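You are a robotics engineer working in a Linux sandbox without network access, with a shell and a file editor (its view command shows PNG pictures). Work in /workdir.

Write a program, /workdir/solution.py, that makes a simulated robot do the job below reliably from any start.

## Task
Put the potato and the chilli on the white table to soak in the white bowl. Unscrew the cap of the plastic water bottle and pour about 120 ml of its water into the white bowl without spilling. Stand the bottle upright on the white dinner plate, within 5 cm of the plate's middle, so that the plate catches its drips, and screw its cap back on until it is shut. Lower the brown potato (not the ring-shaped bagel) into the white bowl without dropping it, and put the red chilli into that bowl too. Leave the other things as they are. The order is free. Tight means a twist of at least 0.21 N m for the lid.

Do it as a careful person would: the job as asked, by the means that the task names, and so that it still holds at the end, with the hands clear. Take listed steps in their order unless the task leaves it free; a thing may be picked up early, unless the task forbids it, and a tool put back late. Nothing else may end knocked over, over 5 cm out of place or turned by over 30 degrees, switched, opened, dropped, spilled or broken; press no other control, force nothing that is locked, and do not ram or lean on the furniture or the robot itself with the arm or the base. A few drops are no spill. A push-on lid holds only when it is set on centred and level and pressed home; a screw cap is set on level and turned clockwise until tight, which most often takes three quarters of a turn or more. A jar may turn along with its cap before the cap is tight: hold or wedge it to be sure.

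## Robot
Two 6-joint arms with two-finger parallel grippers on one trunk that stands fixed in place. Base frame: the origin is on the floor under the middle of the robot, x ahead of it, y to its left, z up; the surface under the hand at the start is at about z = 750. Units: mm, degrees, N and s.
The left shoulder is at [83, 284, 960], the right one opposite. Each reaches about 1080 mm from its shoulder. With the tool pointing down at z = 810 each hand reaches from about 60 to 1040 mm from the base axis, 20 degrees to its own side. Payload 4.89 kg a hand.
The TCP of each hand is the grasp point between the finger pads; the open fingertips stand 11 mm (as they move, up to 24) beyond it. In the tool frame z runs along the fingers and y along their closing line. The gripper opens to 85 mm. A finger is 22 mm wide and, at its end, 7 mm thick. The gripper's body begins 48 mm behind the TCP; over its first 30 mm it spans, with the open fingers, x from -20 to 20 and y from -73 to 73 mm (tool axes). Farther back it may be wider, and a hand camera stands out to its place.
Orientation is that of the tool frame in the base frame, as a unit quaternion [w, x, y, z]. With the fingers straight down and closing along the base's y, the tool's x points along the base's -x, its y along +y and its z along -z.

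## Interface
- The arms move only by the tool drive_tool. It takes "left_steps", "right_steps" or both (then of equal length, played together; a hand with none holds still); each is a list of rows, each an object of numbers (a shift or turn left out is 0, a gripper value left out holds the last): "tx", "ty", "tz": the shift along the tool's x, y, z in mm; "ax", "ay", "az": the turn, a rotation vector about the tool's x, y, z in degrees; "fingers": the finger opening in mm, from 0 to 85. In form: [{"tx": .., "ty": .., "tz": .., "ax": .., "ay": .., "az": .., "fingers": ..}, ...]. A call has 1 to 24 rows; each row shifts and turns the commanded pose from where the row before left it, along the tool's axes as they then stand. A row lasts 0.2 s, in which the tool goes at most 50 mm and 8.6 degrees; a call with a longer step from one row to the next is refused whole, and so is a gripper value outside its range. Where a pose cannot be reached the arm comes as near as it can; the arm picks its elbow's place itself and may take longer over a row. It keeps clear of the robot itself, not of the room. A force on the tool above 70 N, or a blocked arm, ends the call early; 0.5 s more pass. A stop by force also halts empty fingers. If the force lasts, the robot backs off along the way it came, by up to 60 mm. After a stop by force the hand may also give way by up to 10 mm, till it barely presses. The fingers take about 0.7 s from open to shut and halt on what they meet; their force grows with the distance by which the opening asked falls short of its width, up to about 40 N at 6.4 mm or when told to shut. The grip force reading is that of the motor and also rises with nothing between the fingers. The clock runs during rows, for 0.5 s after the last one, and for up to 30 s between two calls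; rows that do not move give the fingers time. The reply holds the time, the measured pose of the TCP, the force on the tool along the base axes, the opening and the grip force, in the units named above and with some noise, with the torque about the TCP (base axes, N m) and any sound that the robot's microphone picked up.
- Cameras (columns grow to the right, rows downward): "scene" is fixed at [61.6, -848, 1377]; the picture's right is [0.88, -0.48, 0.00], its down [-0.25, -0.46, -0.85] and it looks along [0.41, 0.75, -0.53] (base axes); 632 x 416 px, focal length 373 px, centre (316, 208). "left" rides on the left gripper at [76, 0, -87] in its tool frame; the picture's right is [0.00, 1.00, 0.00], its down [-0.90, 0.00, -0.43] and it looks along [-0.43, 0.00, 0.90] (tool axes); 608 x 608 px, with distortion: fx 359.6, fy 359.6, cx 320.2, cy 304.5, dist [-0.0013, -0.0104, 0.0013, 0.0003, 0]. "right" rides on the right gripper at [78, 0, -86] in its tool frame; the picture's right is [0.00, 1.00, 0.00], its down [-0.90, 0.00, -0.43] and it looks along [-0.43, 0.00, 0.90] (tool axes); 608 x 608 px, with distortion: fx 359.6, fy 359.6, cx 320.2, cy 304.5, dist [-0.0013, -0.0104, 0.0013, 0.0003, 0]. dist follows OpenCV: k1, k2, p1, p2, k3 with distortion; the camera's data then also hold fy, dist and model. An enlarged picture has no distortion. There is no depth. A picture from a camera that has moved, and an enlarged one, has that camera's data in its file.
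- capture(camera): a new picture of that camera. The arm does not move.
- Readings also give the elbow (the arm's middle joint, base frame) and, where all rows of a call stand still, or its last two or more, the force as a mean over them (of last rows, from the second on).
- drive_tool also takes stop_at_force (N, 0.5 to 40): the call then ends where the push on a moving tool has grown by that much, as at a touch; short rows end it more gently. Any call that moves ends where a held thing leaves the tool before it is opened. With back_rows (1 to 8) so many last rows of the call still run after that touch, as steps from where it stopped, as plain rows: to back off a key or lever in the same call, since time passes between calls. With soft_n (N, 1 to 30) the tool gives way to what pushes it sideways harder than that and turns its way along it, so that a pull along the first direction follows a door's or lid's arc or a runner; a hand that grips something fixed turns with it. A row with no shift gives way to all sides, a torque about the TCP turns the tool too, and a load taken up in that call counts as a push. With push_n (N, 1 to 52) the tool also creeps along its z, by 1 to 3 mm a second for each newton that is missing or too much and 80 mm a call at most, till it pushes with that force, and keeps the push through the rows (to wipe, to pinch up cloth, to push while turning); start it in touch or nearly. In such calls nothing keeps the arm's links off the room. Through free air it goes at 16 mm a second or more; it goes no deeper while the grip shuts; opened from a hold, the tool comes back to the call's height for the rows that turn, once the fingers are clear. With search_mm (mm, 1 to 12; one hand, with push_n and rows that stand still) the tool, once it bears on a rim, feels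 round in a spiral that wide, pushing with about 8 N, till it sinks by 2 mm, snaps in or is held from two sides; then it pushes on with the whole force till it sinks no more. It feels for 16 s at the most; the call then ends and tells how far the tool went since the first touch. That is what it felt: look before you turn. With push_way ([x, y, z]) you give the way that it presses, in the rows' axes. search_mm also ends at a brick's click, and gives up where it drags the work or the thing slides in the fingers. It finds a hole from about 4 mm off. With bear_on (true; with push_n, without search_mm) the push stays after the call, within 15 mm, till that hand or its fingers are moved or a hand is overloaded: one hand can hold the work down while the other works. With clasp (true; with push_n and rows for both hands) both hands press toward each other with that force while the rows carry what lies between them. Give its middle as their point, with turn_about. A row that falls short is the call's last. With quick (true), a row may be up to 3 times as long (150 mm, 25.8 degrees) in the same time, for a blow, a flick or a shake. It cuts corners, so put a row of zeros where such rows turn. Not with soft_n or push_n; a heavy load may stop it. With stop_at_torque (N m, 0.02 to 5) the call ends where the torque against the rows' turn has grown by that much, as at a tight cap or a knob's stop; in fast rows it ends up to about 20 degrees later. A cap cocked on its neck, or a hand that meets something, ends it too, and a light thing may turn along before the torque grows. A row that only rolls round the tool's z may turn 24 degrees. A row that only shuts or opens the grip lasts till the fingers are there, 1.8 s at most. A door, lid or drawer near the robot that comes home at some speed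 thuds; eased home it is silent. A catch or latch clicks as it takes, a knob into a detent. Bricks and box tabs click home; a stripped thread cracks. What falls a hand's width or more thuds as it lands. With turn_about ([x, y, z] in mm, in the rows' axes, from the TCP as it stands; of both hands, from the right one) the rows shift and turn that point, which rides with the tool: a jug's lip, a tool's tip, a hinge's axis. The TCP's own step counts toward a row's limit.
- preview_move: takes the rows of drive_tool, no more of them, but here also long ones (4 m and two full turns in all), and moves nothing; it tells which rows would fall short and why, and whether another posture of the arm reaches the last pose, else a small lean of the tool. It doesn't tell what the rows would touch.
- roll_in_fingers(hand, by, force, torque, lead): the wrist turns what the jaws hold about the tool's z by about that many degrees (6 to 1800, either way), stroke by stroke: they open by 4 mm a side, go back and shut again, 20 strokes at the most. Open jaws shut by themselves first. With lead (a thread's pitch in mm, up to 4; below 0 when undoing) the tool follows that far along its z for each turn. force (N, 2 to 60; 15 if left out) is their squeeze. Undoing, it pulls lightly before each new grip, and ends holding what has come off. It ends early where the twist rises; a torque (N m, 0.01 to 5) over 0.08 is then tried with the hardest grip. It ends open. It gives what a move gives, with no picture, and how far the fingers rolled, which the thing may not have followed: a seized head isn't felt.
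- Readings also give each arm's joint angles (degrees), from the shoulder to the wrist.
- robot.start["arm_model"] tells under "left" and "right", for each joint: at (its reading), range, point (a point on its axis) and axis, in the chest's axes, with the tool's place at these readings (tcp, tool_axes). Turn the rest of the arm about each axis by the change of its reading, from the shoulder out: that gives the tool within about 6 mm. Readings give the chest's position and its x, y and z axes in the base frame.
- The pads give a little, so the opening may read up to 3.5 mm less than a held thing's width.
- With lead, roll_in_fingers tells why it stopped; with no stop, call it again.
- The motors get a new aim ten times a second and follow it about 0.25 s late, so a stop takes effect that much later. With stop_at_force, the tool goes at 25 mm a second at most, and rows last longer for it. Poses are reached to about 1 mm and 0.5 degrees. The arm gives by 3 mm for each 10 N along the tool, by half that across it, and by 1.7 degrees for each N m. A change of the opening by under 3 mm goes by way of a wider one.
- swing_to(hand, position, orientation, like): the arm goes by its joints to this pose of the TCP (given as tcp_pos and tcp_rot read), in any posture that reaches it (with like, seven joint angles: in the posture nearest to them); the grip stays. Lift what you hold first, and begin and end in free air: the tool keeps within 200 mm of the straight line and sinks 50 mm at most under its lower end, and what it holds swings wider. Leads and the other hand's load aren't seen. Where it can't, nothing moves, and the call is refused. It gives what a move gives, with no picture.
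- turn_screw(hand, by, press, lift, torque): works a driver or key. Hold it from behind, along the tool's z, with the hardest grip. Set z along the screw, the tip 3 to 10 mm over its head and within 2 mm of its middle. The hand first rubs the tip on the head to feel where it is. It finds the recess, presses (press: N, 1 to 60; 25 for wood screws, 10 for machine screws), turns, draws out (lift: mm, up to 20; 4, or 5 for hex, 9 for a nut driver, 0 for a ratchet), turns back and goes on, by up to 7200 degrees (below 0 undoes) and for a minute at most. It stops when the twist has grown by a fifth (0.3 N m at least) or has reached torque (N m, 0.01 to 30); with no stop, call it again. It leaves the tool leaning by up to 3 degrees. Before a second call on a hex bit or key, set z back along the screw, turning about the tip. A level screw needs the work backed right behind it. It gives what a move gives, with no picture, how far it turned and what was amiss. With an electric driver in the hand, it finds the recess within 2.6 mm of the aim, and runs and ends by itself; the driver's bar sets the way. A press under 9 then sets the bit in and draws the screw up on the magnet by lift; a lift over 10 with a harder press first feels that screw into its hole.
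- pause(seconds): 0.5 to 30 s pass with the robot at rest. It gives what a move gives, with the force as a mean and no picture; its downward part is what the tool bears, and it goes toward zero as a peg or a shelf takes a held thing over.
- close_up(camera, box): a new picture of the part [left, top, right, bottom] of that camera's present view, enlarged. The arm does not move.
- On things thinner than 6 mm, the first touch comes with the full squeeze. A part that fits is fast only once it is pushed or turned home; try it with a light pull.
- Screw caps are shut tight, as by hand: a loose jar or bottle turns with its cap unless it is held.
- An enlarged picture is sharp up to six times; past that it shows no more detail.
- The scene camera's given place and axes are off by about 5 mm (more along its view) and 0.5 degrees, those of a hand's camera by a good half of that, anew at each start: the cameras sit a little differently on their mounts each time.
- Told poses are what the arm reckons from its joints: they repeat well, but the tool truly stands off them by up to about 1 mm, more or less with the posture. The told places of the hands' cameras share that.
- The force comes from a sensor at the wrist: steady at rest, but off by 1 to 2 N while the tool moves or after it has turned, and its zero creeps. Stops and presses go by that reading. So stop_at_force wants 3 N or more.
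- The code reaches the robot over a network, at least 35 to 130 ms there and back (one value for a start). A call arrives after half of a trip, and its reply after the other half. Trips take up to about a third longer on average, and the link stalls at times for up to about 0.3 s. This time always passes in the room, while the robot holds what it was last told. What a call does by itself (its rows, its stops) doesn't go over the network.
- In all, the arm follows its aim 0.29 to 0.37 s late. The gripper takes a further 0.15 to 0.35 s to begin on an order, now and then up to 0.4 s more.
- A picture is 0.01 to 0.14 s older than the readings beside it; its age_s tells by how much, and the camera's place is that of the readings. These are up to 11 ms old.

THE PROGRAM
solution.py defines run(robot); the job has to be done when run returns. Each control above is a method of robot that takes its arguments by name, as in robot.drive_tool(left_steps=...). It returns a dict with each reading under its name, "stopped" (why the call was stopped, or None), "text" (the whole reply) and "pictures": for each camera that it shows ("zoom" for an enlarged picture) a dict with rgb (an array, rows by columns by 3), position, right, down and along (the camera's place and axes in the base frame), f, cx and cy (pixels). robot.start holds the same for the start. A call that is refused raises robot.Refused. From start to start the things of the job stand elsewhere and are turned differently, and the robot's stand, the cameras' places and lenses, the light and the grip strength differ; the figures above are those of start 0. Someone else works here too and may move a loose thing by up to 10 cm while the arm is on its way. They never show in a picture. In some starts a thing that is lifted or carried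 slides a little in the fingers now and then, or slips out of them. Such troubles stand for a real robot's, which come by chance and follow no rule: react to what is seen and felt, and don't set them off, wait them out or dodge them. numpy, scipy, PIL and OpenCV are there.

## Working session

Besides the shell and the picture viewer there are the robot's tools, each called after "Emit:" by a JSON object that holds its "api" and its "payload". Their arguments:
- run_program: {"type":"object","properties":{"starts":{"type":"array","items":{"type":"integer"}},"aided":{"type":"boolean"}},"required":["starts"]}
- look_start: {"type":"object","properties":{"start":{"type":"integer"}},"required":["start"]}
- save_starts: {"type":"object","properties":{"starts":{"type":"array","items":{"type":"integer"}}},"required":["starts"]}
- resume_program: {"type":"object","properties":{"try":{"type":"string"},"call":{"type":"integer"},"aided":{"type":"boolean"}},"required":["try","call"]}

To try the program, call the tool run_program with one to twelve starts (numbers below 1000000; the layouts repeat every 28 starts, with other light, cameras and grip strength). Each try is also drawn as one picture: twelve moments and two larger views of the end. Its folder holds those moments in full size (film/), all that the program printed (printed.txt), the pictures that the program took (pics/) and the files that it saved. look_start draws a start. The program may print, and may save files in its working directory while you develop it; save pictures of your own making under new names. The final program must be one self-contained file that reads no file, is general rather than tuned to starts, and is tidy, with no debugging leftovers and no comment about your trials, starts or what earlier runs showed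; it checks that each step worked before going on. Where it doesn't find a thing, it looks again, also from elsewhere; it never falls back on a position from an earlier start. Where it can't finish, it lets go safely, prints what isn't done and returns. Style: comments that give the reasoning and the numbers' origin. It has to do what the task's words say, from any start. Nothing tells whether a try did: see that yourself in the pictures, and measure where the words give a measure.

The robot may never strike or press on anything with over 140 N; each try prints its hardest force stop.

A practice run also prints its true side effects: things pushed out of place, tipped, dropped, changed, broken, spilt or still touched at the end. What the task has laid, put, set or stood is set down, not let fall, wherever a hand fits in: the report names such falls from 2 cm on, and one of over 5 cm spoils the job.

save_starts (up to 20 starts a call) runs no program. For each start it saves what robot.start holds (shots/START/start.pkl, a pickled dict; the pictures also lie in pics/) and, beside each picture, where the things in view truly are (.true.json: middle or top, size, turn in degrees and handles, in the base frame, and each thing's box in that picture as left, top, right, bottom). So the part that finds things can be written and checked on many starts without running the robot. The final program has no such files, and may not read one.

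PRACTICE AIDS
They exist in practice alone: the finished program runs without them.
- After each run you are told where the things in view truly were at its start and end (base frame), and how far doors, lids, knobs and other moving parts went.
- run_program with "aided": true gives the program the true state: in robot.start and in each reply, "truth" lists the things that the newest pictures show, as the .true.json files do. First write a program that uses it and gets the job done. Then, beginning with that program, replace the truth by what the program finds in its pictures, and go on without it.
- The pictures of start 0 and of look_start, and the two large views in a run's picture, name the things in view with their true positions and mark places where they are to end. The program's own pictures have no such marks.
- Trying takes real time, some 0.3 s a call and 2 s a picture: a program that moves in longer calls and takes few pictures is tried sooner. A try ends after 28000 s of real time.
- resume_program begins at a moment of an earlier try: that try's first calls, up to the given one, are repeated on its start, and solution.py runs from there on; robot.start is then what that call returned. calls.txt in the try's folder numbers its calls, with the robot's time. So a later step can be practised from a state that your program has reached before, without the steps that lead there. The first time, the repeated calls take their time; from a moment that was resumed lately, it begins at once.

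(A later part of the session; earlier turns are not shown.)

```bash
cd /workdir/dev; ls -la . src; cat build.sh; cat src/1_head.py src/2_robot.py
```

```text
.:
total 132
drwxr-xr-x 3 agent agent  4096 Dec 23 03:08 .
drwxr-xr-x 8 agent agent  4096 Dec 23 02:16 ..
-rwxr-xr-x 1 agent agent   173 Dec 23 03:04 build.sh
-rw-r--r-- 1 agent agent  1933 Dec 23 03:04 common.py
-rw-r--r-- 1 agent agent  1171 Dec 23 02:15 e1.py
-rw-r--r-- 1 agent agent  1459 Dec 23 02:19 e2.py
-rw-r--r-- 1 agent agent   519 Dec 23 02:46 e3.py
-rw-r--r-- 1 agent agent  1241 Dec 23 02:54 e4.py
-rw-r--r-- 1 agent agent  4167 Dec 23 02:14 lib0.py
-rw-r--r-- 1 agent agent   641 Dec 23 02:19 sheet.py
-rw-r--r-- 1 agent agent 57643 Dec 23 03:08 sol.py
drwxr-xr-x 2 agent agent  4096 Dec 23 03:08 src
-rw-r--r-- 1 agent agent  1257 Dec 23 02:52 t1.py
-rw-r--r-- 1 agent agent  1732 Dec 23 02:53 t2.py
-rw-r--r-- 1 agent agent  2515 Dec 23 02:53 t3.py
-rw-r--r-- 1 agent agent   600 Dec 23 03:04 t4.py
-rw-r--r-- 1 agent agent  1502 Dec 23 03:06 t5.py
-rw-r--r-- 1 agent agent  2345 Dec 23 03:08 t6.py

src:
total 76
drwxr-xr-x 2 agent agent  4096 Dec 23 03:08 .
drwxr-xr-x 3 agent agent  4096 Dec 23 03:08 ..
-rw-r--r-- 1 agent agent  3513 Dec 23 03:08 1_head.py
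-rw-r--r-- 1 agent agent  6118 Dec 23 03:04 2_robot.py
-rw-r--r-- 1 agent agent 19373 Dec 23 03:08 3_vision.py
-rw-r--r-- 1 agent agent  6619 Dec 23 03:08 4_table.py
-rw-r--r-- 1 agent agent  5155 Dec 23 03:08 5_arm.py
-rw-r--r-- 1 agent agent 16865 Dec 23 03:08 6_plan.py
#!/bin/bash
cd /workdir/dev; cat src/*.py > sol.py
if [ "$1" = final ]; then cp sol.py ../solution.py; elif [ -n "$1" ]; then cat sol.py devlog.py "$@" > ../solution.py; fi
"""Put a potato and a chilli to soak: pour water from a bottle into a bowl, then add them.

One hand (the holder) takes the bottle from the side and keeps it until it stands, shut again,
on the plate. The other hand (the capper) unscrews the cap from above, keeps it during the pour
and screws it back on. The water is measured by its level in the bottle. The chilli goes into
the bowl before the potato, so that it lies in the water and not on top of the potato.

Everything is found with the hand cameras, and is looked at again just before it is used.
Units are mm, degrees, N and ml; places are in the base frame unless the tool frame is named.
"""
import itertools
from collections import namedtuple
from functools import cached_property, lru_cache

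import cv2
import numpy as np
from scipy import ndimage
from scipy.signal import fftconvolve
from scipy.spatial import cKDTree
from scipy.spatial.transform import Rotation

# ---------------------------------------------------------------------------------------------
# The job and its things. Sizes are those of the things themselves; heights count from the foot.
# ---------------------------------------------------------------------------------------------
TABLE = 750.0
POUR_ML = 120.0

BOTTLE_PROFILE = ((0, 27), (10, 32), (130, 32), (148, 28), (168, 22), (186, 15), (213, 14))
WATER_PROFILE = ((3, 26), (11, 31.2), (130, 31.2), (148, 27.5), (168, 21.5), (190, 13), (195, 11),
                 (213, 11))                # (height, radius) of the bottle's outside and inside
MOUTH_HEIGHT, MOUTH_RADIUS = 213.0, 12.0
CAP_TOP, CAP_RADIUS = 216.0, 16.0
RING_HEIGHT, RING_RADIUS = 201.3, 15.7     # the blue seal ring, which stays on the neck
GRIP_HEIGHT = 115.0                        # the 22 mm fingers lie just under the bottle's shoulder

BOWL_RADIUS, BOWL_HEIGHT = 74.5, 67.0
BOWL_INSIDE = ((0, 9), (28, 10), (45, 17), (57, 29), (66, 48), (71, 68))      # (radius, height)
BOWL_OUTSIDE = ((75, 67), (70, 47), (60, 27), (48, 14), (34, 0))
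PLATE_RADIUS, PLATE_HEIGHT = 134.0, 23.0
PLATE_TOP = ((0, 8), (72, 8), (90, 19), (135, 25))                            # (radius, height)

SIZES = {"potato": (85.0, 61.0, 48.0), "chilli": (92.0, 18.0, 18.0)}          # without the stalk

UP = np.array([0.0, 0.0, 1.0])


class Trouble(Exception):
    """A step did not work and cannot be put right where it is."""


def turn(axis, degrees):
    """The matrix of a turn about the x, y or z axis."""
    c, s = np.cos(np.radians(degrees)), np.sin(np.radians(degrees))
    if axis == "x":
        return np.array([[1, 0, 0], [0, c, -s], [0, s, c]])
    if axis == "y":
        return np.array([[c, 0, s], [0, 1, 0], [-s, 0, c]])
    return np.array([[c, -s, 0], [s, c, 0], [0, 0, 1]])


def heading(degrees):
    """The level unit vector of that bearing."""
    return turn("z", degrees)[:, 0]


def bearing(vector):
    return np.degrees(np.arctan2(vector[1], vector[0]))


def above(place, height):
    """The point at that height over the table."""
    return np.array([place[0], place[1], TABLE + height])


def apart(a, b):
    """The level distance between two places."""
    return float(np.hypot(a[0] - b[0], a[1] - b[1]))


def angle_between(axes_a, axes_b):
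    return float(np.degrees(np.arccos(np.clip((np.trace(axes_a.T @ axes_b) - 1) / 2, -1, 1))))


def circle(count):
    """That many level unit vectors, evenly spread."""
    angles = np.arange(count) * 2 * np.pi / count
    return np.stack([np.cos(angles), np.sin(angles), 0 * angles], axis=1)


# ---------------------------------------------------------------------------------------------
# The robot's build. Lengths and ranges are those of robot.start["arm_model"], with every joint
# turned back to zero; the left arm is the mirror image of the right one.
# ---------------------------------------------------------------------------------------------
SIDES = ("left", "right")
MIRROR = {"left": np.diag([1.0, -1.0, 1.0]), "right": np.eye(3)}
SHOULDER = np.array([60.0, -420.0, 960.0])
UPPER_ARM, FOREARM, SIDE_STEP, WRIST_LINK, HAND_LENGTH = 425.0, 392.0, 134.0, 100.0, 242.0
TOOL_AT_ZERO = np.array([[-1.0, 0, 0], [0, 0, 1], [0, 1, 0]])
JOINT_RANGES = np.array([[-170, 170], [-95, 112], [2, 164], [-66, 273], [-170, 170], [-175, 175]])
OPEN = 85.0

Pose = namedtuple("Pose", "point axes")    # the TCP, and the tool's axes as columns


def other(side):
    return "right" if side == "left" else "left"


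def shoulder(side):
    return MIRROR[side] @ SHOULDER


def pointing_down(yaw=0.0, lean=0.0):
    """Fingers down and leaning toward the bearing yaw, with the camera behind them."""
    return turn("z", yaw) @ turn("y", 180 - lean)


def pointing_level(yaw):
    """Fingers level along the bearing yaw, with the camera on top."""
    return pointing_down(yaw, 90)


def shifted(pose, shift):
    return Pose(pose.point + shift, pose.axes)


def backed_off(pose, distance):
    return shifted(pose, -distance * pose.axes[:, 2])


def solve_joints(side, pose, wrist):
    """The six joint angles for a pose, elbow up, or None. wrist is the fifth angle's sign."""
    mirror = MIRROR[side]
    axes = mirror @ pose.axes @ mirror
    centre = mirror @ pose.point - HAND_LENGTH * axes[:, 2] - SHOULDER
    out = np.hypot(centre[0], centre[1])
    if out <= SIDE_STEP:
        return None
    pan = bearing(centre) - np.degrees(np.arcsin(SIDE_STEP / out))
    centre, axes = turn("z", -pan) @ centre, turn("z", -pan) @ axes
    yaw = wrist * np.degrees(np.arccos(np.clip(axes[1, 2], -1, 1)))
    slope = np.degrees(np.arctan2(-wrist * axes[0, 2], -wrist * axes[2, 2]))
    rest = turn("x", yaw) @ turn("y", -slope) @ axes @ TOOL_AT_ZERO.T
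    x, _, z = centre - WRIST_LINK * turn("y", slope)[:, 0]
    cosine = (x * x + z * z - UPPER_ARM ** 2 - FOREARM ** 2) / (2 * UPPER_ARM * FOREARM)
    if abs(cosine) > 1:
        return None
    bend = np.arccos(cosine)
    lift = np.degrees(np.arctan2(x, z)
                      - np.arctan2(FOREARM * np.sin(bend), UPPER_ARM + FOREARM * cosine))
    pitch = (lift + np.degrees(bend) - slope - JOINT_RANGES[3, 0]) % 360 + JOINT_RANGES[3, 0]
    joints = np.array([pan, lift, np.degrees(bend), pitch, yaw, bearing((rest[0, 0], rest[0, 2]))])
    return joints if joint_room(joints) > 0 else None


def joint_room(joints):
    """How far the joint nearest to an end of its range is from it."""
    return min(np.min(joints - JOINT_RANGES[:, 0]), np.min(JOINT_RANGES[:, 1] - joints))


def arm_chain(side, joints):
    """The tool's pose, and the arm's links as (start, end, radius), from the base outward."""
    pan, lift, bend, pitch, yaw, roll = joints
    plane = turn("z", pan)
    across = plane[:, 1]
    elbow = SHOULDER + UPPER_ARM * plane @ turn("y", lift)[:, 2]
    wrist = elbow + FOREARM * plane @ turn("y", lift + bend)[:, 2]
    frame = plane @ turn("y", lift + bend - pitch)
    centre = wrist + SIDE_STEP * across + WRIST_LINK * frame[:, 0]
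    axes = frame @ turn("x", -yaw) @ turn("y", roll) @ TOOL_AT_ZERO
    beside = SIDE_STEP * across
    links = [(SHOULDER - 130 * UP, SHOULDER, 70), (SHOULDER, SHOULDER + beside, 70),
             (SHOULDER + beside, elbow + beside, 58), (elbow + beside, elbow, 66),
             (elbow, wrist, 44), (wrist - 15 * across, wrist + beside, 44),
             (wrist + beside - 20 * frame[:, 0], centre, 43)]
    mirror = MIRROR[side]
    return (Pose(mirror @ (centre + HAND_LENGTH * axes[:, 2]), mirror @ axes @ mirror),
            [(mirror @ start, mirror @ end, radius) for start, end, radius in links])


def fingertip_reach(opening):
    """How far the fingertips stand beyond the TCP: they swing on links 57.5 mm long."""
    return np.sqrt(57.5 ** 2 - (opening / 2 - 5.7) ** 2) - 33.0


@lru_cache(maxsize=None)
def hand_balls(opening):
    """Balls (x, y, z, radius) in the tool frame that cover the hand at that opening."""
    half, tip = opening / 2, fingertip_reach(opening)
    pivot = (half + 7.5, tip - 44.5)
    heel = (half + 25.5, tip - 51)
    swing = np.arcsin(37 / 57.5) - np.arcsin((half - 5.7) / 57.5)
    knuckle = (30.6 + 31.7 * np.cos(swing - 0.12), -83.5 + 31.7 * np.sin(swing - 0.12))
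    # The bars of a finger's linkage: two ends (y, z), half the thickness, half the width.
    bars = [((half + 4, tip - 4), (half + 4, tip - 34), 4, 11),
            ((half + 9, tip - 17), (half + 11, tip - 42), 6, 11),
            (pivot, heel, 8, 14), (heel, knuckle, 7, 14), (knuckle, (30.6, -83.5), 8, 14),
            (pivot, (13.2, -77.5), 8, 19)]
    balls = [(x, sign * y, z, radius)
             for start, end, radius, width in bars
             for y, z in np.linspace(start, end, int(apart(start, end) / (1.4 * radius)) + 2)
             for sign in (-1, 1) for x in (radius - width, width - radius)]
    balls += [(0, sign * (half + 4), tip - 4, 4) for sign in (-1, 1)]
    balls += [(0, 0, z, 41) for z in range(-105, -280, -28)]         # body and last joint
    balls += [(83, 0, -100, 24), (55, 0, -110, 12), (-40, 0, -104, 23)]   # camera, stalk, socket
    return np.array(balls)


def placed(balls, pose):
    """Balls of the tool frame in the base frame."""
    return np.column_stack([pose.point + balls[:, :3] @ pose.axes.T, balls[:, 3]])


def link_balls(links):
    return np.array([(*point, radius) for start, end, radius in links for point in
                     np.linspace(start, end, int(np.linalg.norm(end - start) / 40) + 2)])


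def gap(balls_a, balls_b):
    """The least distance between two sets of balls."""
    between = np.linalg.norm(balls_a[:, None, :3] - balls_b[None, :, :3], axis=2)
    return float(np.min(between - balls_a[:, 3:] - balls_b[:, 3]))
```

```bash
cd /workdir/dev; cat src/3_vision.py
```

```text
# ---------------------------------------------------------------------------------------------
# Seeing
# ---------------------------------------------------------------------------------------------
Sighting = namedtuple("Sighting", "place score footprint", defaults=(None,))


class Grid:
    """Level cells over a part of the table."""

    def __init__(self, low, high, cell):
        self.cell = cell
        self.places = np.stack(np.meshgrid(np.arange(low[0], high[0], cell),
                                           np.arange(low[1], high[1], cell), indexing="ij"), -1)

    @classmethod
    def around(cls, place, reach, cell):
        return cls(np.subtract(place[:2], reach), np.add(place[:2], reach), cell)

    @classmethod
    def workspace(cls, cell):
        """All that lies ahead of the robot within reach of a hand or its wrist."""
        return cls((80.0, -950.0), (1250.0, 950.0), cell)

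    def at(self, height):
        return np.dstack([self.places, np.full(self.places.shape[:2], TABLE + height)])


class Photo:
    """A picture of a hand's camera, with that hand's pose and opening when it was taken."""

    def __init__(self, picture, pose, opening, mount_error=(0.0, 0.0, 0.0), in_the_way=()):
        self.rgb = np.asarray(picture["rgb"])
        self.pose, self.opening, self.in_the_way = pose, opening, in_the_way
        self.axes = np.array([picture["right"], picture["down"], picture["along"]], float)
        self.origin = picture["position"] + np.asarray(mount_error) @ self.axes
        self.focal = picture["f"]
        self.centre = np.array([picture["cx"], picture["cy"]])
        self.distortion = np.asarray(picture.get("dist", np.zeros(5)), float)

    def bend(self, flat):
        """The lens's distortion (OpenCV's model) of points on the plane at unit depth."""
        k1, k2, p1, p2, k3 = self.distortion
        x, y = np.clip(flat[..., 0], -1.2, 1.2), np.clip(flat[..., 1], -1.2, 1.2)
        r2 = x * x + y * y
        radial = r2 * (k1 + r2 * (k2 + r2 * k3))
        return np.stack([x * radial + 2 * p1 * x * y + p2 * (r2 + 2 * x * x),
                         y * radial + 2 * p2 * x * y + p1 * (r2 + 2 * y * y)], -1)

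    def pixels(self, points):
        local = (points - self.origin) @ self.axes.T
        flat = local[..., :2] / np.maximum(local[..., 2:], 1e-3)
        return np.clip(self.centre + self.focal * (flat + self.bend(flat)), -1e4, 1e4)

    def rays(self, pixels):
        flat = (pixels - self.centre) / self.focal
        return (flat - self.bend(flat)) @ self.axes[:2] + self.axes[2]

    def on_level(self, pixels, height):
        rays = self.rays(pixels)
        return self.origin + rays * (TABLE + height - self.origin[2]) / rays[..., 2:]

    def sample(self, points, *layers):
        """The values of per-pixel layers where a sheet of points appears; 0 outside."""
        where = self.pixels(points).astype(np.float32)
        return [cv2.remap(layer.astype(np.float32), where, None, cv2.INTER_LINEAR)
                for layer in layers]

    def covered_by(self, balls):
        """The pixels that these balls cover."""
        mask = np.zeros(self.rgb.shape[:2], np.uint8)
        for ball in balls:
            way = ball[:3] - self.origin
            if way @ self.axes[2] > ball[3] + 10:
                across = np.linalg.svd(way[None])[2][1:]
                outline = self.pixels(ball[:3] + ball[3] * circle(16)[:, :2] @ across)
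                cv2.fillConvexPoly(mask, np.round(outline).astype(np.int32), 1)
        return mask > 0

    @cached_property
    def clear(self):
        """The pixels that the robot and what it holds do not hide."""
        hand = placed(hand_balls(round(self.opening)), self.pose) + (0, 0, 0, 3)
        mask = ~self.covered_by([*hand, *self.in_the_way])
        mask[int(self.centre[1] + 0.55 * self.focal):] = False       # the palm, 29 degrees down
        mask[:2] = mask[:, :2] = mask[:, -2:] = False
        return mask

    @cached_property
    def colour(self):
        """RGB without the camera's colour cast, the white table being about 1."""
        smooth = cv2.GaussianBlur(self.rgb.astype(np.float32), (0, 0), 0.8)
        some = smooth[self.clear][::11]
        top, mean = some.max(1), some.mean(1)
        white = max(np.percentile(mean, 80), 1.0)
        # Table, crockery, walls and floor are all neutral; burnt-out pixels have lost the cast.
        neutral = (top < 248) & (mean > 0.55 * white) & (np.ptp(some, axis=1) < 0.25 * top)
        cast = np.median(some[neutral] / mean[neutral, None], 0) if neutral.sum() > 50 else 1.0
        return (np.minimum(smooth / cast, 255 / np.max(cast)) / white).astype(np.float32)

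    @cached_property
    def hsv(self):
        return cv2.split(cv2.cvtColor(self.colour, cv2.COLOR_RGB2HSV))

    def tinted(self, hue, spread, saturation, value=0.15):
        h, s, v = self.hsv
        return (abs((h - hue + 180) % 360 - 180) < spread) & (s > saturation) & (v > value)

    @cached_property
    def masks(self):
        """The pixels that have the colour of each thing (hues: 222, 36 and 358 degrees)."""
        return {"cap": self.tinted(222, 16, 0.3), "potato": self.tinted(35, 13, 0.26),
                "chilli": self.tinted(356, 16, 0.27)}


def disc(radius):
    size = 2 * max(int(round(radius)), 1) + 1
    return cv2.getStructuringElement(cv2.MORPH_ELLIPSE, (size, size))


def grown(mask, radius):
    return cv2.dilate(mask.astype(np.uint8), disc(radius)) > 0


def depth_inside(mask):
    """For each cell of a mask, how many cells it lies from the mask's edge."""
    return cv2.distanceTransform(mask.astype(np.uint8), cv2.DIST_L2, 5)


def mount_error(photos):
    """How far a hand's camera truly sits from its told place, along the camera's axes.

    The open fingertips are at known places in the tool frame, so where they appear tells where
    the camera is. The brightest of several pictures shows them against the white table.
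    """
    photo = photos[0]
    bright = np.max([p.rgb.max(2) for p in photos], axis=0).astype(np.float32)
    bright = cv2.GaussianBlur(bright, (0, 0), 1.0)
    steps = np.arange(-28, 28.1, 0.25)                               # 9 mm: thrice the usual error
    shifts = np.stack(np.meshgrid(steps, steps), -1)
    half = photo.opening / 2
    corners = np.array([(11, half + 7.6, 0), (10, half + 7.6, 9.3), (10, half, 9.3),
                        (-9, half, 10.8), (-11, half, 7), (-11, half, -4)])
    equations, seen = [], []
    for sign in (-1, 1):
        points = photo.pose.point + (corners * (1, sign, 1)) @ photo.pose.axes.T
        outline = photo.pixels(points)
        contrast = np.zeros(shifts.shape[:2])
        for start, end in zip(outline, outline[1:]):
            along = (end - start) / np.linalg.norm(end - start)
            outward = sign * np.array([-along[1], along[0]])
            for pixel in np.linspace(start, end, int(np.linalg.norm(end - start) / 3) + 2)[1:-1]:
                for way in (-1, 1):
                    where = (shifts + pixel + way * outward).astype(np.float32)
                    contrast += way * cv2.remap(bright, where, None, cv2.INTER_CUBIC)
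        x, y, depth = photo.axes @ (points[2:4].mean(0) - photo.origin)
        equations += [(-1, 0, x / depth), (0, -1, y / depth)]
        seen += list(shifts.reshape(-1, 2)[contrast.argmax()] * depth / photo.focal)
    return np.linalg.lstsq(np.array(equations), np.array(seen), rcond=None)[0]


def find_rim(photos, grid, radius, height, keep_off=None):
    """The middle of a white dish with a rim of that radius and height, or None.

    White on white leaves only faint edges, so an edge counts by its direction, hardly by its
    strength. Only a rim at the right height falls on the same cells in all pictures.
    """
    span = np.arange(-int(radius / grid.cell) - 4, int(radius / grid.cell) + 5) * grid.cell
    offsets = span[:, None] + 1j * span[None, :]
    ring = np.exp(-0.5 * ((abs(offsets) - radius) / 1.5) ** 2)
    ring /= ring.sum()
    inside = abs(offsets) < 0.9 * radius
    fit, seen, light, area = 0.0, 0.0, 0.0, 1e-3
    for photo in photos:
        grey, clear = photo.sample(grid.at(height), photo.colour.mean(2), photo.clear)
        clear = ~grown(clear < 0.99, 3)
        slope = (ndimage.gaussian_filter(grey, 0.8, order=(1, 0))
                 + 1j * ndimage.gaussian_filter(grey, 0.8, order=(0, 1)))
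        edges = clear * slope ** 2 / (abs(slope) ** 2 + 0.012 ** 2)  # 0.012: above the grain
        fit = fit + edges
        seen = seen + clear
        light = light + clear * (grey > 0.55)
    fit = fftconvolve(fit, ring * np.exp(-2j * np.angle(offsets)), "same").real
    score = fit / np.maximum(fftconvolve(seen, ring, "same"), 0.8 * np.sqrt(len(photos)))
    score *= fftconvolve(light, inside, "same") > 0.6 * (fftconvolve(seen, inside, "same") + area)
    if keep_off is not None:
        score *= np.linalg.norm(grid.places - keep_off[0], axis=2) > keep_off[1]
    best = np.unravel_index(score.argmax(), score.shape)
    if score[best] < 0.25:
        return None
    near = np.linalg.norm(grid.places - grid.places[best], axis=2) < 6
    weight = np.maximum(score[near] - 0.7 * score[best], 0)
    return Sighting(weight @ grid.places[near] / weight.sum(), float(score[best]))


def blobs(photo, grid, name, height, core):
    """The wholly visible patches of a thing's colour, as they would lie at that height.

    Patches that touch are parted where they are narrower than twice core. Each is given as its
    cells' places, its greatest thickness and the share of it that is holes.
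    """
    mask, clear = photo.sample(grid.at(height), photo.masks[name], photo.clear)
    hidden = grown(clear < 0.5, 1)
    mask = (mask > 0.5) & (clear >= 0.5)
    filled = ndimage.binary_fill_holes(
        cv2.morphologyEx(mask.astype(np.uint8), cv2.MORPH_CLOSE, disc(2 / grid.cell)))
    depth = depth_inside(filled) * grid.cell
    labels, count = ndimage.label(depth > core, np.ones((3, 3)))
    if not count:
        return
    distance, nearest = ndimage.distance_transform_edt(labels == 0, return_indices=True)
    labels = labels[tuple(nearest)] * (filled & (distance * grid.cell < 1.3 * core + 2))
    for label in range(1, count + 1):
        cells = labels == label
        if (cells & hidden).sum() * grid.cell < 8:
            yield grid.places[cells], 2 * depth[cells].max(), 1 - mask[cells].mean()


def long_axis(footprint):
    """The level unit vector along which a patch is longest."""
    return np.linalg.eigh(np.cov(footprint.T))[1][:, 1]


def likeness(*misfits):
    """1 for a perfect match; each misfit is given in units of its tolerance."""
    return float(np.exp(-0.5 * np.sum(np.square(misfits))))


def sightings(photo, grid, name):
    """All that looks like the cap, the potato or the chilli in a picture.

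    Size and shape tell them from things of the same colour: the bagel is over 100 mm wide and
    has a hole, the apple is thick, the carrot long, the roll of tape a thin ring.
    """
    height, core = {"cap": (CAP_TOP - 6, 10), "potato": (24, 21), "chilli": (9, 1)}[name]
    found = []
    for footprint, thickness, holes in blobs(photo, grid, name, height, core):
        if len(footprint) < 20:
            continue
        length = np.ptp(footprint @ long_axis(footprint))
        if name == "cap":
            score = likeness((thickness - 33) / 5, (length - 38) / 10)
        elif name == "potato":
            score = likeness((thickness - 63) / 8, (length - 86) / 10, holes / 0.03)
        else:
            score = likeness((thickness - 18) / 5, (length - 86) / 15)
        if score > 0.1:
            found.append(Sighting(footprint.mean(0), score, footprint))
    return found


def find_by_colour(photos, grid, name):
    """The sighting that most pictures agree on, from the one that looks down on it best."""
    found = [(photo, sighting) for photo in photos for sighting in sightings(photo, grid, name)]
    if not found:
        return None

    def support(sighting):
        return sum(s.score for _, s in found if apart(s.place, sighting.place) < 25)

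    best = max((sighting for _, sighting in found), key=support)
    _, chosen = min(((p, s) for p, s in found if apart(s.place, best.place) < 25),
                    key=lambda ps: apart(ps[0].origin, ps[1].place) - 500 * ps[1].score)
    return chosen._replace(score=support(best))


def find_cap_top(photo, near, foot):
    """The middle of the cap to a fraction of a mm, seen from close above, or None.

    The outline's far half is that of the cap's top alone; its side and the ring show below it.
    """
    grid = Grid.around(near, 130, 0.5)
    for footprint, thickness, _ in blobs(photo, grid, "cap", foot + CAP_TOP - 1, 10):
        if abs(thickness - 2 * CAP_RADIUS) < 5:
            away = bearing(footprint.mean(0) - photo.origin[:2])
            ways = np.array([heading(away + angle)[:2] for angle in range(-90, 91, 10)])
            reach = (footprint @ ways.T).max(0)
            radius = (reach[0] + reach[-1]) / 2
            if abs(radius - CAP_RADIUS) < 2.5:
                return np.linalg.lstsq(ways, reach - radius, rcond=None)[0]
    return None


def find_neck(photo, near, foot):
    """The middle of the open bottle's seal ring, seen from close above, or None."""
    grid = Grid.around(near, 40, 0.25)
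    blue, clear = photo.sample(grid.at(foot + RING_HEIGHT), photo.masks["cap"], photo.clear)
    span = np.arange(-80, 81) * grid.cell
    out = np.hypot(span[:, None], span)
    band, beyond = abs(out - RING_RADIUS + 1) < 1.5, abs(out - RING_RADIUS - 2.5) < 1
    score = fftconvolve(blue * clear, band / band.sum() - beyond / beyond.sum(), "same")
    if score.max() < 0.25:
        return None
    return grid.places[score > 0.9 * score.max()].mean(0)


def find_ring(photo):
    """The middle of the bottle's seal ring in the tool frame, seen from the side, or None.

    A blue band's edges give its bearing and its distance. The ring is the band that then comes
    out 4 mm tall and near its height; the cap is 13 mm tall, and the label is far lower.
    """
    blue = cv2.morphologyEx(photo.tinted(222, 16, 0.22).astype(np.uint8), cv2.MORPH_OPEN, disc(2))
    _, labels, stats, _ = cv2.connectedComponentsWithStats(blue, connectivity=4)
    camera = (photo.origin - photo.pose.point) @ photo.pose.axes
    best, best_score = None, 0.05
    for label in np.flatnonzero(stats[1:, cv2.CC_STAT_WIDTH] > 30) + 1:
        rows, columns = np.nonzero(labels == label)
        rays = photo.rays(np.column_stack([columns, rows])) @ photo.pose.axes
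        angles = np.arctan2(rays[:, 1], rays[:, 2])
        middle, distance = (angles.min() + angles.max()) / 2, RING_RADIUS / np.sin(np.ptp(angles) / 2)
        off = angles - middle
        to_front = distance * np.cos(off) - np.sqrt(
            np.maximum(RING_RADIUS ** 2 - (distance * np.sin(off)) ** 2, 0))
        heights = camera[0] + to_front * rays[:, 0] / np.hypot(rays[:, 1], rays[:, 2])
        low, height, high = np.percentile(heights, (25, 50, 75))
        for tall, over in ((4.3, 0.0), (13.0, 9.8), (19.0, 7.5)):    # the ring, the cap, or both
            score = likeness(np.log(2 * (high - low) / tall) / 0.2,
                             (height - over - RING_HEIGHT + GRIP_HEIGHT) / 15)
            if score > best_score:
                best_score = score
                best = np.array([height - over, camera[1] + distance * np.sin(middle),
                                 camera[2] + distance * np.cos(middle)])
    return best


def find_water_level(photo, bottle):
    """The height of the water in the upright bottle, whose foot and axes are given, or None.

    From above the surface is a teal disc. The label may hide its near side, so the far edge is
    sought: the level at which a circle has most teal just within it and least just beyond it.
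    """
    red, green, blue = cv2.split(cv2.GaussianBlur(photo.colour, (0, 0), 1.0))
    teal = np.clip(np.minimum(2 * green - red - blue, blue - red) / (green + 0.05), 0, 0.08) / 0.08
    levels = np.arange(40.0, 175.0, 0.25)
    radii = np.interp(levels, *np.transpose(WATER_PROFILE))
    away = bearing(bottle.point - photo.origin)
    ways = np.array([heading(away + angle) for angle in range(-50, 51, 2)])
    middles = bottle.point + levels[:, None] * bottle.axes[:, 2]
    edge = middles[:, None] + radii[:, None, None] * ways
    within = np.mean([photo.sample(edge - d * UP, teal)[0] for d in (0.5, 1.5, 2.5, 4)], (0, 2))
    beyond = np.mean([photo.sample(edge + d * UP, teal)[0] for d in (0.5, 1.5, 2.5, 4)], (0, 2))
    step = within - beyond
    return float(levels[step.argmax()]) if step.max() > 0.25 else None


def find_table(photos, grid):
    """Which cells lie on the table: the hull of the largest white patch."""
    white = np.any([photo.sample(grid.at(0), photo.colour.min(2) * photo.clear)[0] > 0.75
                    for photo in photos], axis=0)
    labels, count = ndimage.label(ndimage.binary_opening(white, iterations=2))
    if not count:
        return np.ones(white.shape, bool)
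    largest = np.argwhere(labels == 1 + np.bincount(labels.ravel())[1:].argmax())
    hull = cv2.convexHull(largest[:, ::-1].astype(np.int32))
    return grown(cv2.fillConvexPoly(np.zeros(white.shape, np.uint8), hull, 1), 1)


def find_clutter(photos, places, known):
    """Points on the things over these places, other than the known ones (balls).

    A point may be solid if every picture shows something coloured or dark there. Seen from
    above that leaves too much, so a thing is also taken to be no taller than it is wide, and a
    small one (fruit, dishes, tools: under 250 mm long) to be 85 mm tall at most.
    """
    heights = np.concatenate([np.arange(4, 90, 8), np.arange(100, 260, 15)])
    points = np.array([np.column_stack([places, np.full(len(places), TABLE + height)])
                       for height in heights])
    solid, carved = np.zeros((2, *points.shape[:2]), bool)
    for photo in photos:
        _, saturation, value = photo.hsv
        clear = photo.clear & ~photo.covered_by(known)
        thing = (saturation > 0.18) & (value > 0.6) | (saturation > 0.33) | (value < 0.3)
        thing = cv2.morphologyEx((thing & clear).astype(np.uint8), cv2.MORPH_CLOSE, disc(2)) > 0
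        mm_per_pixel = (photo.origin[2] - TABLE) / photo.focal
        holes, _ = ndimage.label(~thing)
        thing |= clear & (np.bincount(holes.ravel()) * mm_per_pixel ** 2 < 2000)[holes]   # glints
        inside = depth_inside(thing)
        tallest = np.zeros(inside.shape, np.float32)
        for width in (4, 8, 14, 20, 28, 36, 46, 58, 72):
            radius = width / 2 / mm_per_pixel
            if inside.max() >= radius:
                tallest[depth_inside(inside < radius) <= radius + 1] = 1.2 * width
        _, labels, stats, _ = cv2.connectedComponentsWithStats((tallest > 50).astype(np.uint8))
        large = stats[:, 2:4].max(1) * mm_per_pixel > 250
        tallest[large[labels] & (labels > 0)] = heights[-1]
        tallest, thing, clear = photo.sample(points, tallest, grown(thing, 1), clear)
        solid |= (clear > 0.5) & (heights[:, None] <= tallest)
        carved |= (clear > 0.5) & (thing < 0.5)
    solid &= ~carved
    solid[heights > 85] &= solid[heights < 40].any(0)                # what is tall stands on something
    return points[solid]
```

```bash
cd /workdir/dev; cat src/4_table.py src/5_arm.py
```

```text
# ---------------------------------------------------------------------------------------------
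# What is known of the table, and how much room it leaves
# ---------------------------------------------------------------------------------------------
def revolved(profile, spacing):
    """Points on the surface that a (radius, height) profile sweeps round the upright."""
    rings = [point for start, end in zip(profile, profile[1:])
             for point in np.linspace(start, end, int(apart(start, end) / spacing) + 2)]
    return np.concatenate([radius * circle(int(2 * np.pi * radius / spacing) + 1) + height * UP
                           for radius, height in rings])


SHAPES = {"bowl": revolved(BOWL_INSIDE + BOWL_OUTSIDE, 4), "plate": revolved(PLATE_TOP, 10),
          "bottle": revolved([(radius, height) for height, radius in BOTTLE_PROFILE]
                             + [(CAP_RADIUS, CAP_TOP), (0, CAP_TOP)], 8)}
# The beam that the arms are bolted to and the pole between them, as the cameras show them.
STAND = np.array([(x, y, 800) for x in range(-60, 200, 20) for y in range(-560, 561, 20)]
                 + [(50, y, z) for y in (-30, 0, 30) for z in range(800, 1600, 20)], float)


def bottle_balls(foot, axis=UP):
    heights = np.array([24, 50, 75, 100, 125, 150, 170, 188, 204])
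    return np.column_stack([foot + heights[:, None] * axis,
                            np.interp(heights, *np.transpose(BOTTLE_PROFILE)) + 2])


HELD_BOTTLE = bottle_balls(np.array([-GRIP_HEIGHT, 0, 0]), np.array([1.0, 0, 0]))   # tool frame


def vegetable_balls(name, footprint, floor=0.0):
    """Balls of the thing's thickness that fill its footprint."""
    radius = SIZES[name][2] / 2
    middle, along = footprint.mean(0), long_axis(footprint)
    across = np.array([-along[1], along[0]])
    lengthwise, crosswise = (footprint - middle) @ along, (footprint - middle) @ across
    balls = []
    for at in np.linspace(lengthwise.min() + radius, lengthwise.max() - radius, 9):
        cut = crosswise[np.argsort(abs(lengthwise - at))[:max(len(footprint) // 20, 4)]]
        centre, spare = (cut.min() + cut.max()) / 2, np.ptp(cut) / 2 - radius
        for aside in ((centre - spare, centre + spare) if name == "potato" else (centre,)):
            balls.append((*above(middle + at * along + aside * across, floor + radius), radius))
    return np.array(balls)


def bowl_overlap(balls, bowl):
    """How far each ball must rise to come clear of the inside of the bowl (below 0: may sink)."""
    radii = np.arange(0.0, BOWL_RADIUS + 1)
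    heights = TABLE + np.interp(radii, *np.transpose(BOWL_INSIDE))
    out = np.linalg.norm(balls[:, :2] - bowl, axis=1)
    chord = balls[:, 3:] ** 2 - (out[:, None] - radii) ** 2
    return np.where(chord > 0, heights + np.sqrt(abs(chord)), -np.inf).max(1) - balls[:, 2]


def heap_overlap(balls, heap):
    """How far the balls must rise to come clear of a heap of balls under them."""
    level = np.linalg.norm(balls[:, None, :2] - heap[:, :2], axis=2)
    chord = (balls[:, 3:] + heap[:, 3]) ** 2 - level ** 2
    return np.max(np.where(chord > 0, heap[:, 2] + np.sqrt(abs(chord)) - balls[:, 2:3], -np.inf))


def water_volume(level, tilt=0.0, aside=0.0):
    """The ml in the bottle under a level surface.

    The surface passes the bottle's axis at that height, or that far aside of it on the low side.
    """
    heights = np.arange(WATER_PROFILE[0][0], MOUTH_HEIGHT, 0.25)
    radii = np.interp(heights, *np.transpose(WATER_PROFILE))
    fill = np.clip(((level - heights) / np.tan(np.radians(max(tilt, 0.1))) - aside) / radii, -1, 1)
    return 0.25e-3 * np.sum(radii ** 2 * (np.arccos(-fill) + fill * np.sqrt(1 - fill ** 2)))


def tilt_that_keeps(volume):
    """The tilt at which just that much water stays under the lip."""
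    tilts = np.arange(100.0, 30.0, -1.0)
    return float(np.interp(volume, [water_volume(MOUTH_HEIGHT, tilt, WATER_PROFILE[-1][1])
                                    for tilt in tilts], tilts))


class Table:
    """Where the things were last seen."""

    def __init__(self):
        self.places = {}                   # by name; a thing in a hand has none
        self.balls = {}                    # the shapes of the potato and the chilli
        self.clutter = np.zeros((0, 3))
        self.cells = np.zeros((0, 2))      # places that are on the table top
        self.trees = {}

    def put(self, name, place, balls=None):
        self.places[name] = np.array(place[:2], float)
        if balls is not None:
            self.balls[name] = balls
        self.trees.clear()

    def remove(self, name):
        self.places.pop(name, None)
        self.balls.pop(name, None)
        self.trees.clear()

    def set_clutter(self, points):
        self.clutter = points
        self.trees.clear()

    def floor(self, place):
        """The height of what a thing at that place stands on."""
        for name, radius, profile in (("bowl", BOWL_RADIUS, BOWL_INSIDE),
                                      ("plate", PLATE_RADIUS, PLATE_TOP)):
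            if name in self.places and apart(place, self.places[name]) < 0.85 * radius:
                return float(np.interp(apart(place, self.places[name]), *np.transpose(profile)))
        return 0.0

    def in_bowl(self, name):
        return name in self.places and apart(self.places[name], self.places["bowl"]) < 60

    def known_balls(self):
        """Balls round the things that are not clutter, with a margin for their shadows."""
        balls = [ball + (0, 0, 0, 7) for shape in self.balls.values() for ball in shape]
        if "bottle" in self.places:
            place = self.places["bottle"]
            balls += list(bottle_balls(above(place, self.floor(place))) + (0, 0, 0, 9))
        return balls

    def room(self, balls, without=()):
        """The least distance of the balls from the things on the table and the robot's stand."""
        if without not in self.trees:
            points = [STAND, self.clutter]
            points += [SHAPES[name] + above(place, self.floor(place) if name == "bottle" else 0)
                       for name, place in self.places.items()
                       if name in SHAPES and name not in without]
            self.trees[without] = cKDTree(np.concatenate(points))
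        # Nothing farther off than 150 mm matters, and the search is much quicker for it.
        distances, _ = self.trees[without].query(balls[:, :3], distance_upper_bound=150)
        return min([np.min(np.minimum(distances, 150) - balls[:, 3])]
                   + [gap(balls, shape) for name, shape in self.balls.items() if name not in without])


# ---------------------------------------------------------------------------------------------
# Moving
# ---------------------------------------------------------------------------------------------
Posture = namedtuple("Posture", "pose joints")
NOTHING = np.zeros((0, 4))


def posture(side, pose, wrist):
    """The pose with its joint angles, if it is clear of their ends and of the wrist's singularity."""
    joints = solve_joints(side, pose, wrist)
    if joints is None or joint_room(joints) < 6 or abs(joints[4]) < 14:
        return None
    return Posture(pose, joints)


def wrist_of(joints):
    return 1 if joints[4] > 0 else -1


def between(a, b, share):
    """The pose that share of the straight way from a to b."""
    twist = Rotation.from_matrix(a.axes.T @ b.axes).as_rotvec()
    return Pose(a.point + share * (b.point - a.point),
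                a.axes @ Rotation.from_rotvec(share * twist).as_matrix())


def paced(poses, step, spin):
    """The way through the poses, cut into rows of at most step mm and spin degrees."""
    efforts = [max(np.linalg.norm(b.point - a.point) / step, angle_between(a.axes, b.axes) / spin, 1e-6)
               for a, b in zip(poses, poses[1:])]
    marks = np.concatenate([[0], np.cumsum(efforts)])
    # Half a row at each end eases the start and the stop.
    shares = np.array([0.5] + [1.0] * int(marks[-1]) + [0.5])
    places = np.interp(np.cumsum(shares) / shares.sum() * marks[-1], marks, np.arange(len(poses)))
    legs = np.minimum(places.astype(int), len(poses) - 2)
    return [between(poses[leg], poses[leg + 1], place - leg) for leg, place in zip(legs, places)]


def rows_through(poses):
    """drive_tool's rows from the first pose through the others."""
    return [dict(zip(("tx", "ty", "tz", "ax", "ay", "az"), map(float, [
        *(b.point - a.point) @ a.axes,
        *Rotation.from_matrix(a.axes.T @ b.axes).as_rotvec(degrees=True)])))
        for a, b in zip(poses, poses[1:])]


class Link:
    """The robot, and its latest readings."""

    def __init__(self, robot):
        self.robot, self.readings = robot, dict(robot.start)

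    def call(self, control, **arguments):
        try:
            reply = getattr(self.robot, control)(**arguments)
        except self.robot.Refused as refusal:
            raise Trouble(f"{control} was refused: {refusal}") from refusal
        self.readings.update(reply)
        return reply


class Arm:
    """One arm with its hand and camera."""

    def __init__(self, link, side):
        self.link, self.side = link, side
        self.aim = self.pose               # rows go on from the commanded pose, not the measured one
        self.holds, self.load = None, NOTHING          # a name, and its balls in the tool frame
        self.mount_error = np.zeros(3)

    def reading(self, name):
        return self.link.readings[f"{self.side}_{name}"]

    @property
    def pose(self):
        w, x, y, z = self.reading("tcp_rot")
        return Pose(np.array(self.reading("tcp_pos"), float), Rotation.from_quat([x, y, z, w]).as_matrix())

    @property
    def joints(self):
        return np.delete(self.reading("joint angles"), 2)            # the third is always 0

    @property
    def width(self):
        return float(np.clip(self.reading("grip_width"), 0, OPEN + 1))

    def resync(self):
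        """After a call that chose its own end, go on from where the tool is."""
        self.aim = self.pose

    def follow(self, poses, step=45.0, spin=8.0, fingers=None, **options):
        """Move through the poses; returns why the robot stopped early, or None."""
        way = paced([self.aim, *poses], step, spin)
        for first in range(0, len(way), 24):
            part = way[first:first + 24]
            rows = rows_through([self.aim, *part])
            if fingers is not None and not first:
                rows[0]["fingers"] = float(fingers)
            stopped = self.link.call("drive_tool", **{f"{self.side}_steps": rows}, **options)["stopped"]
            self.aim = part[-1]
            if stopped or "push_n" in options or np.linalg.norm(self.pose.point - self.aim.point) > 6:
                self.resync()
            if stopped:
                return stopped
        return None

    def shift(self, by, **options):
        return self.follow([shifted(self.aim, by)], **options)

    def swing(self, goal):
        x, y, z, w = Rotation.from_matrix(goal.pose.axes).as_quat().tolist()
        reply = self.link.call("swing_to", hand=self.side, position=goal.pose.point.tolist(),
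                               orientation=[w, x, y, z], like=np.insert(goal.joints, 2, 0).tolist())
        self.aim = self.pose if reply["stopped"] else goal.pose
        return reply["stopped"]

    def grip(self, opening):
        """Shut or open the fingers to that opening; returns the opening that they reach."""
        self.link.call("drive_tool", **{f"{self.side}_steps": [{"fingers": float(min(opening, OPEN))}, {}]})
        return self.width

    def take(self, name, balls):
        self.holds, self.load = name, balls

    def let_go(self, opening=OPEN):
        self.grip(opening)
        self.take(None, NOTHING)
```

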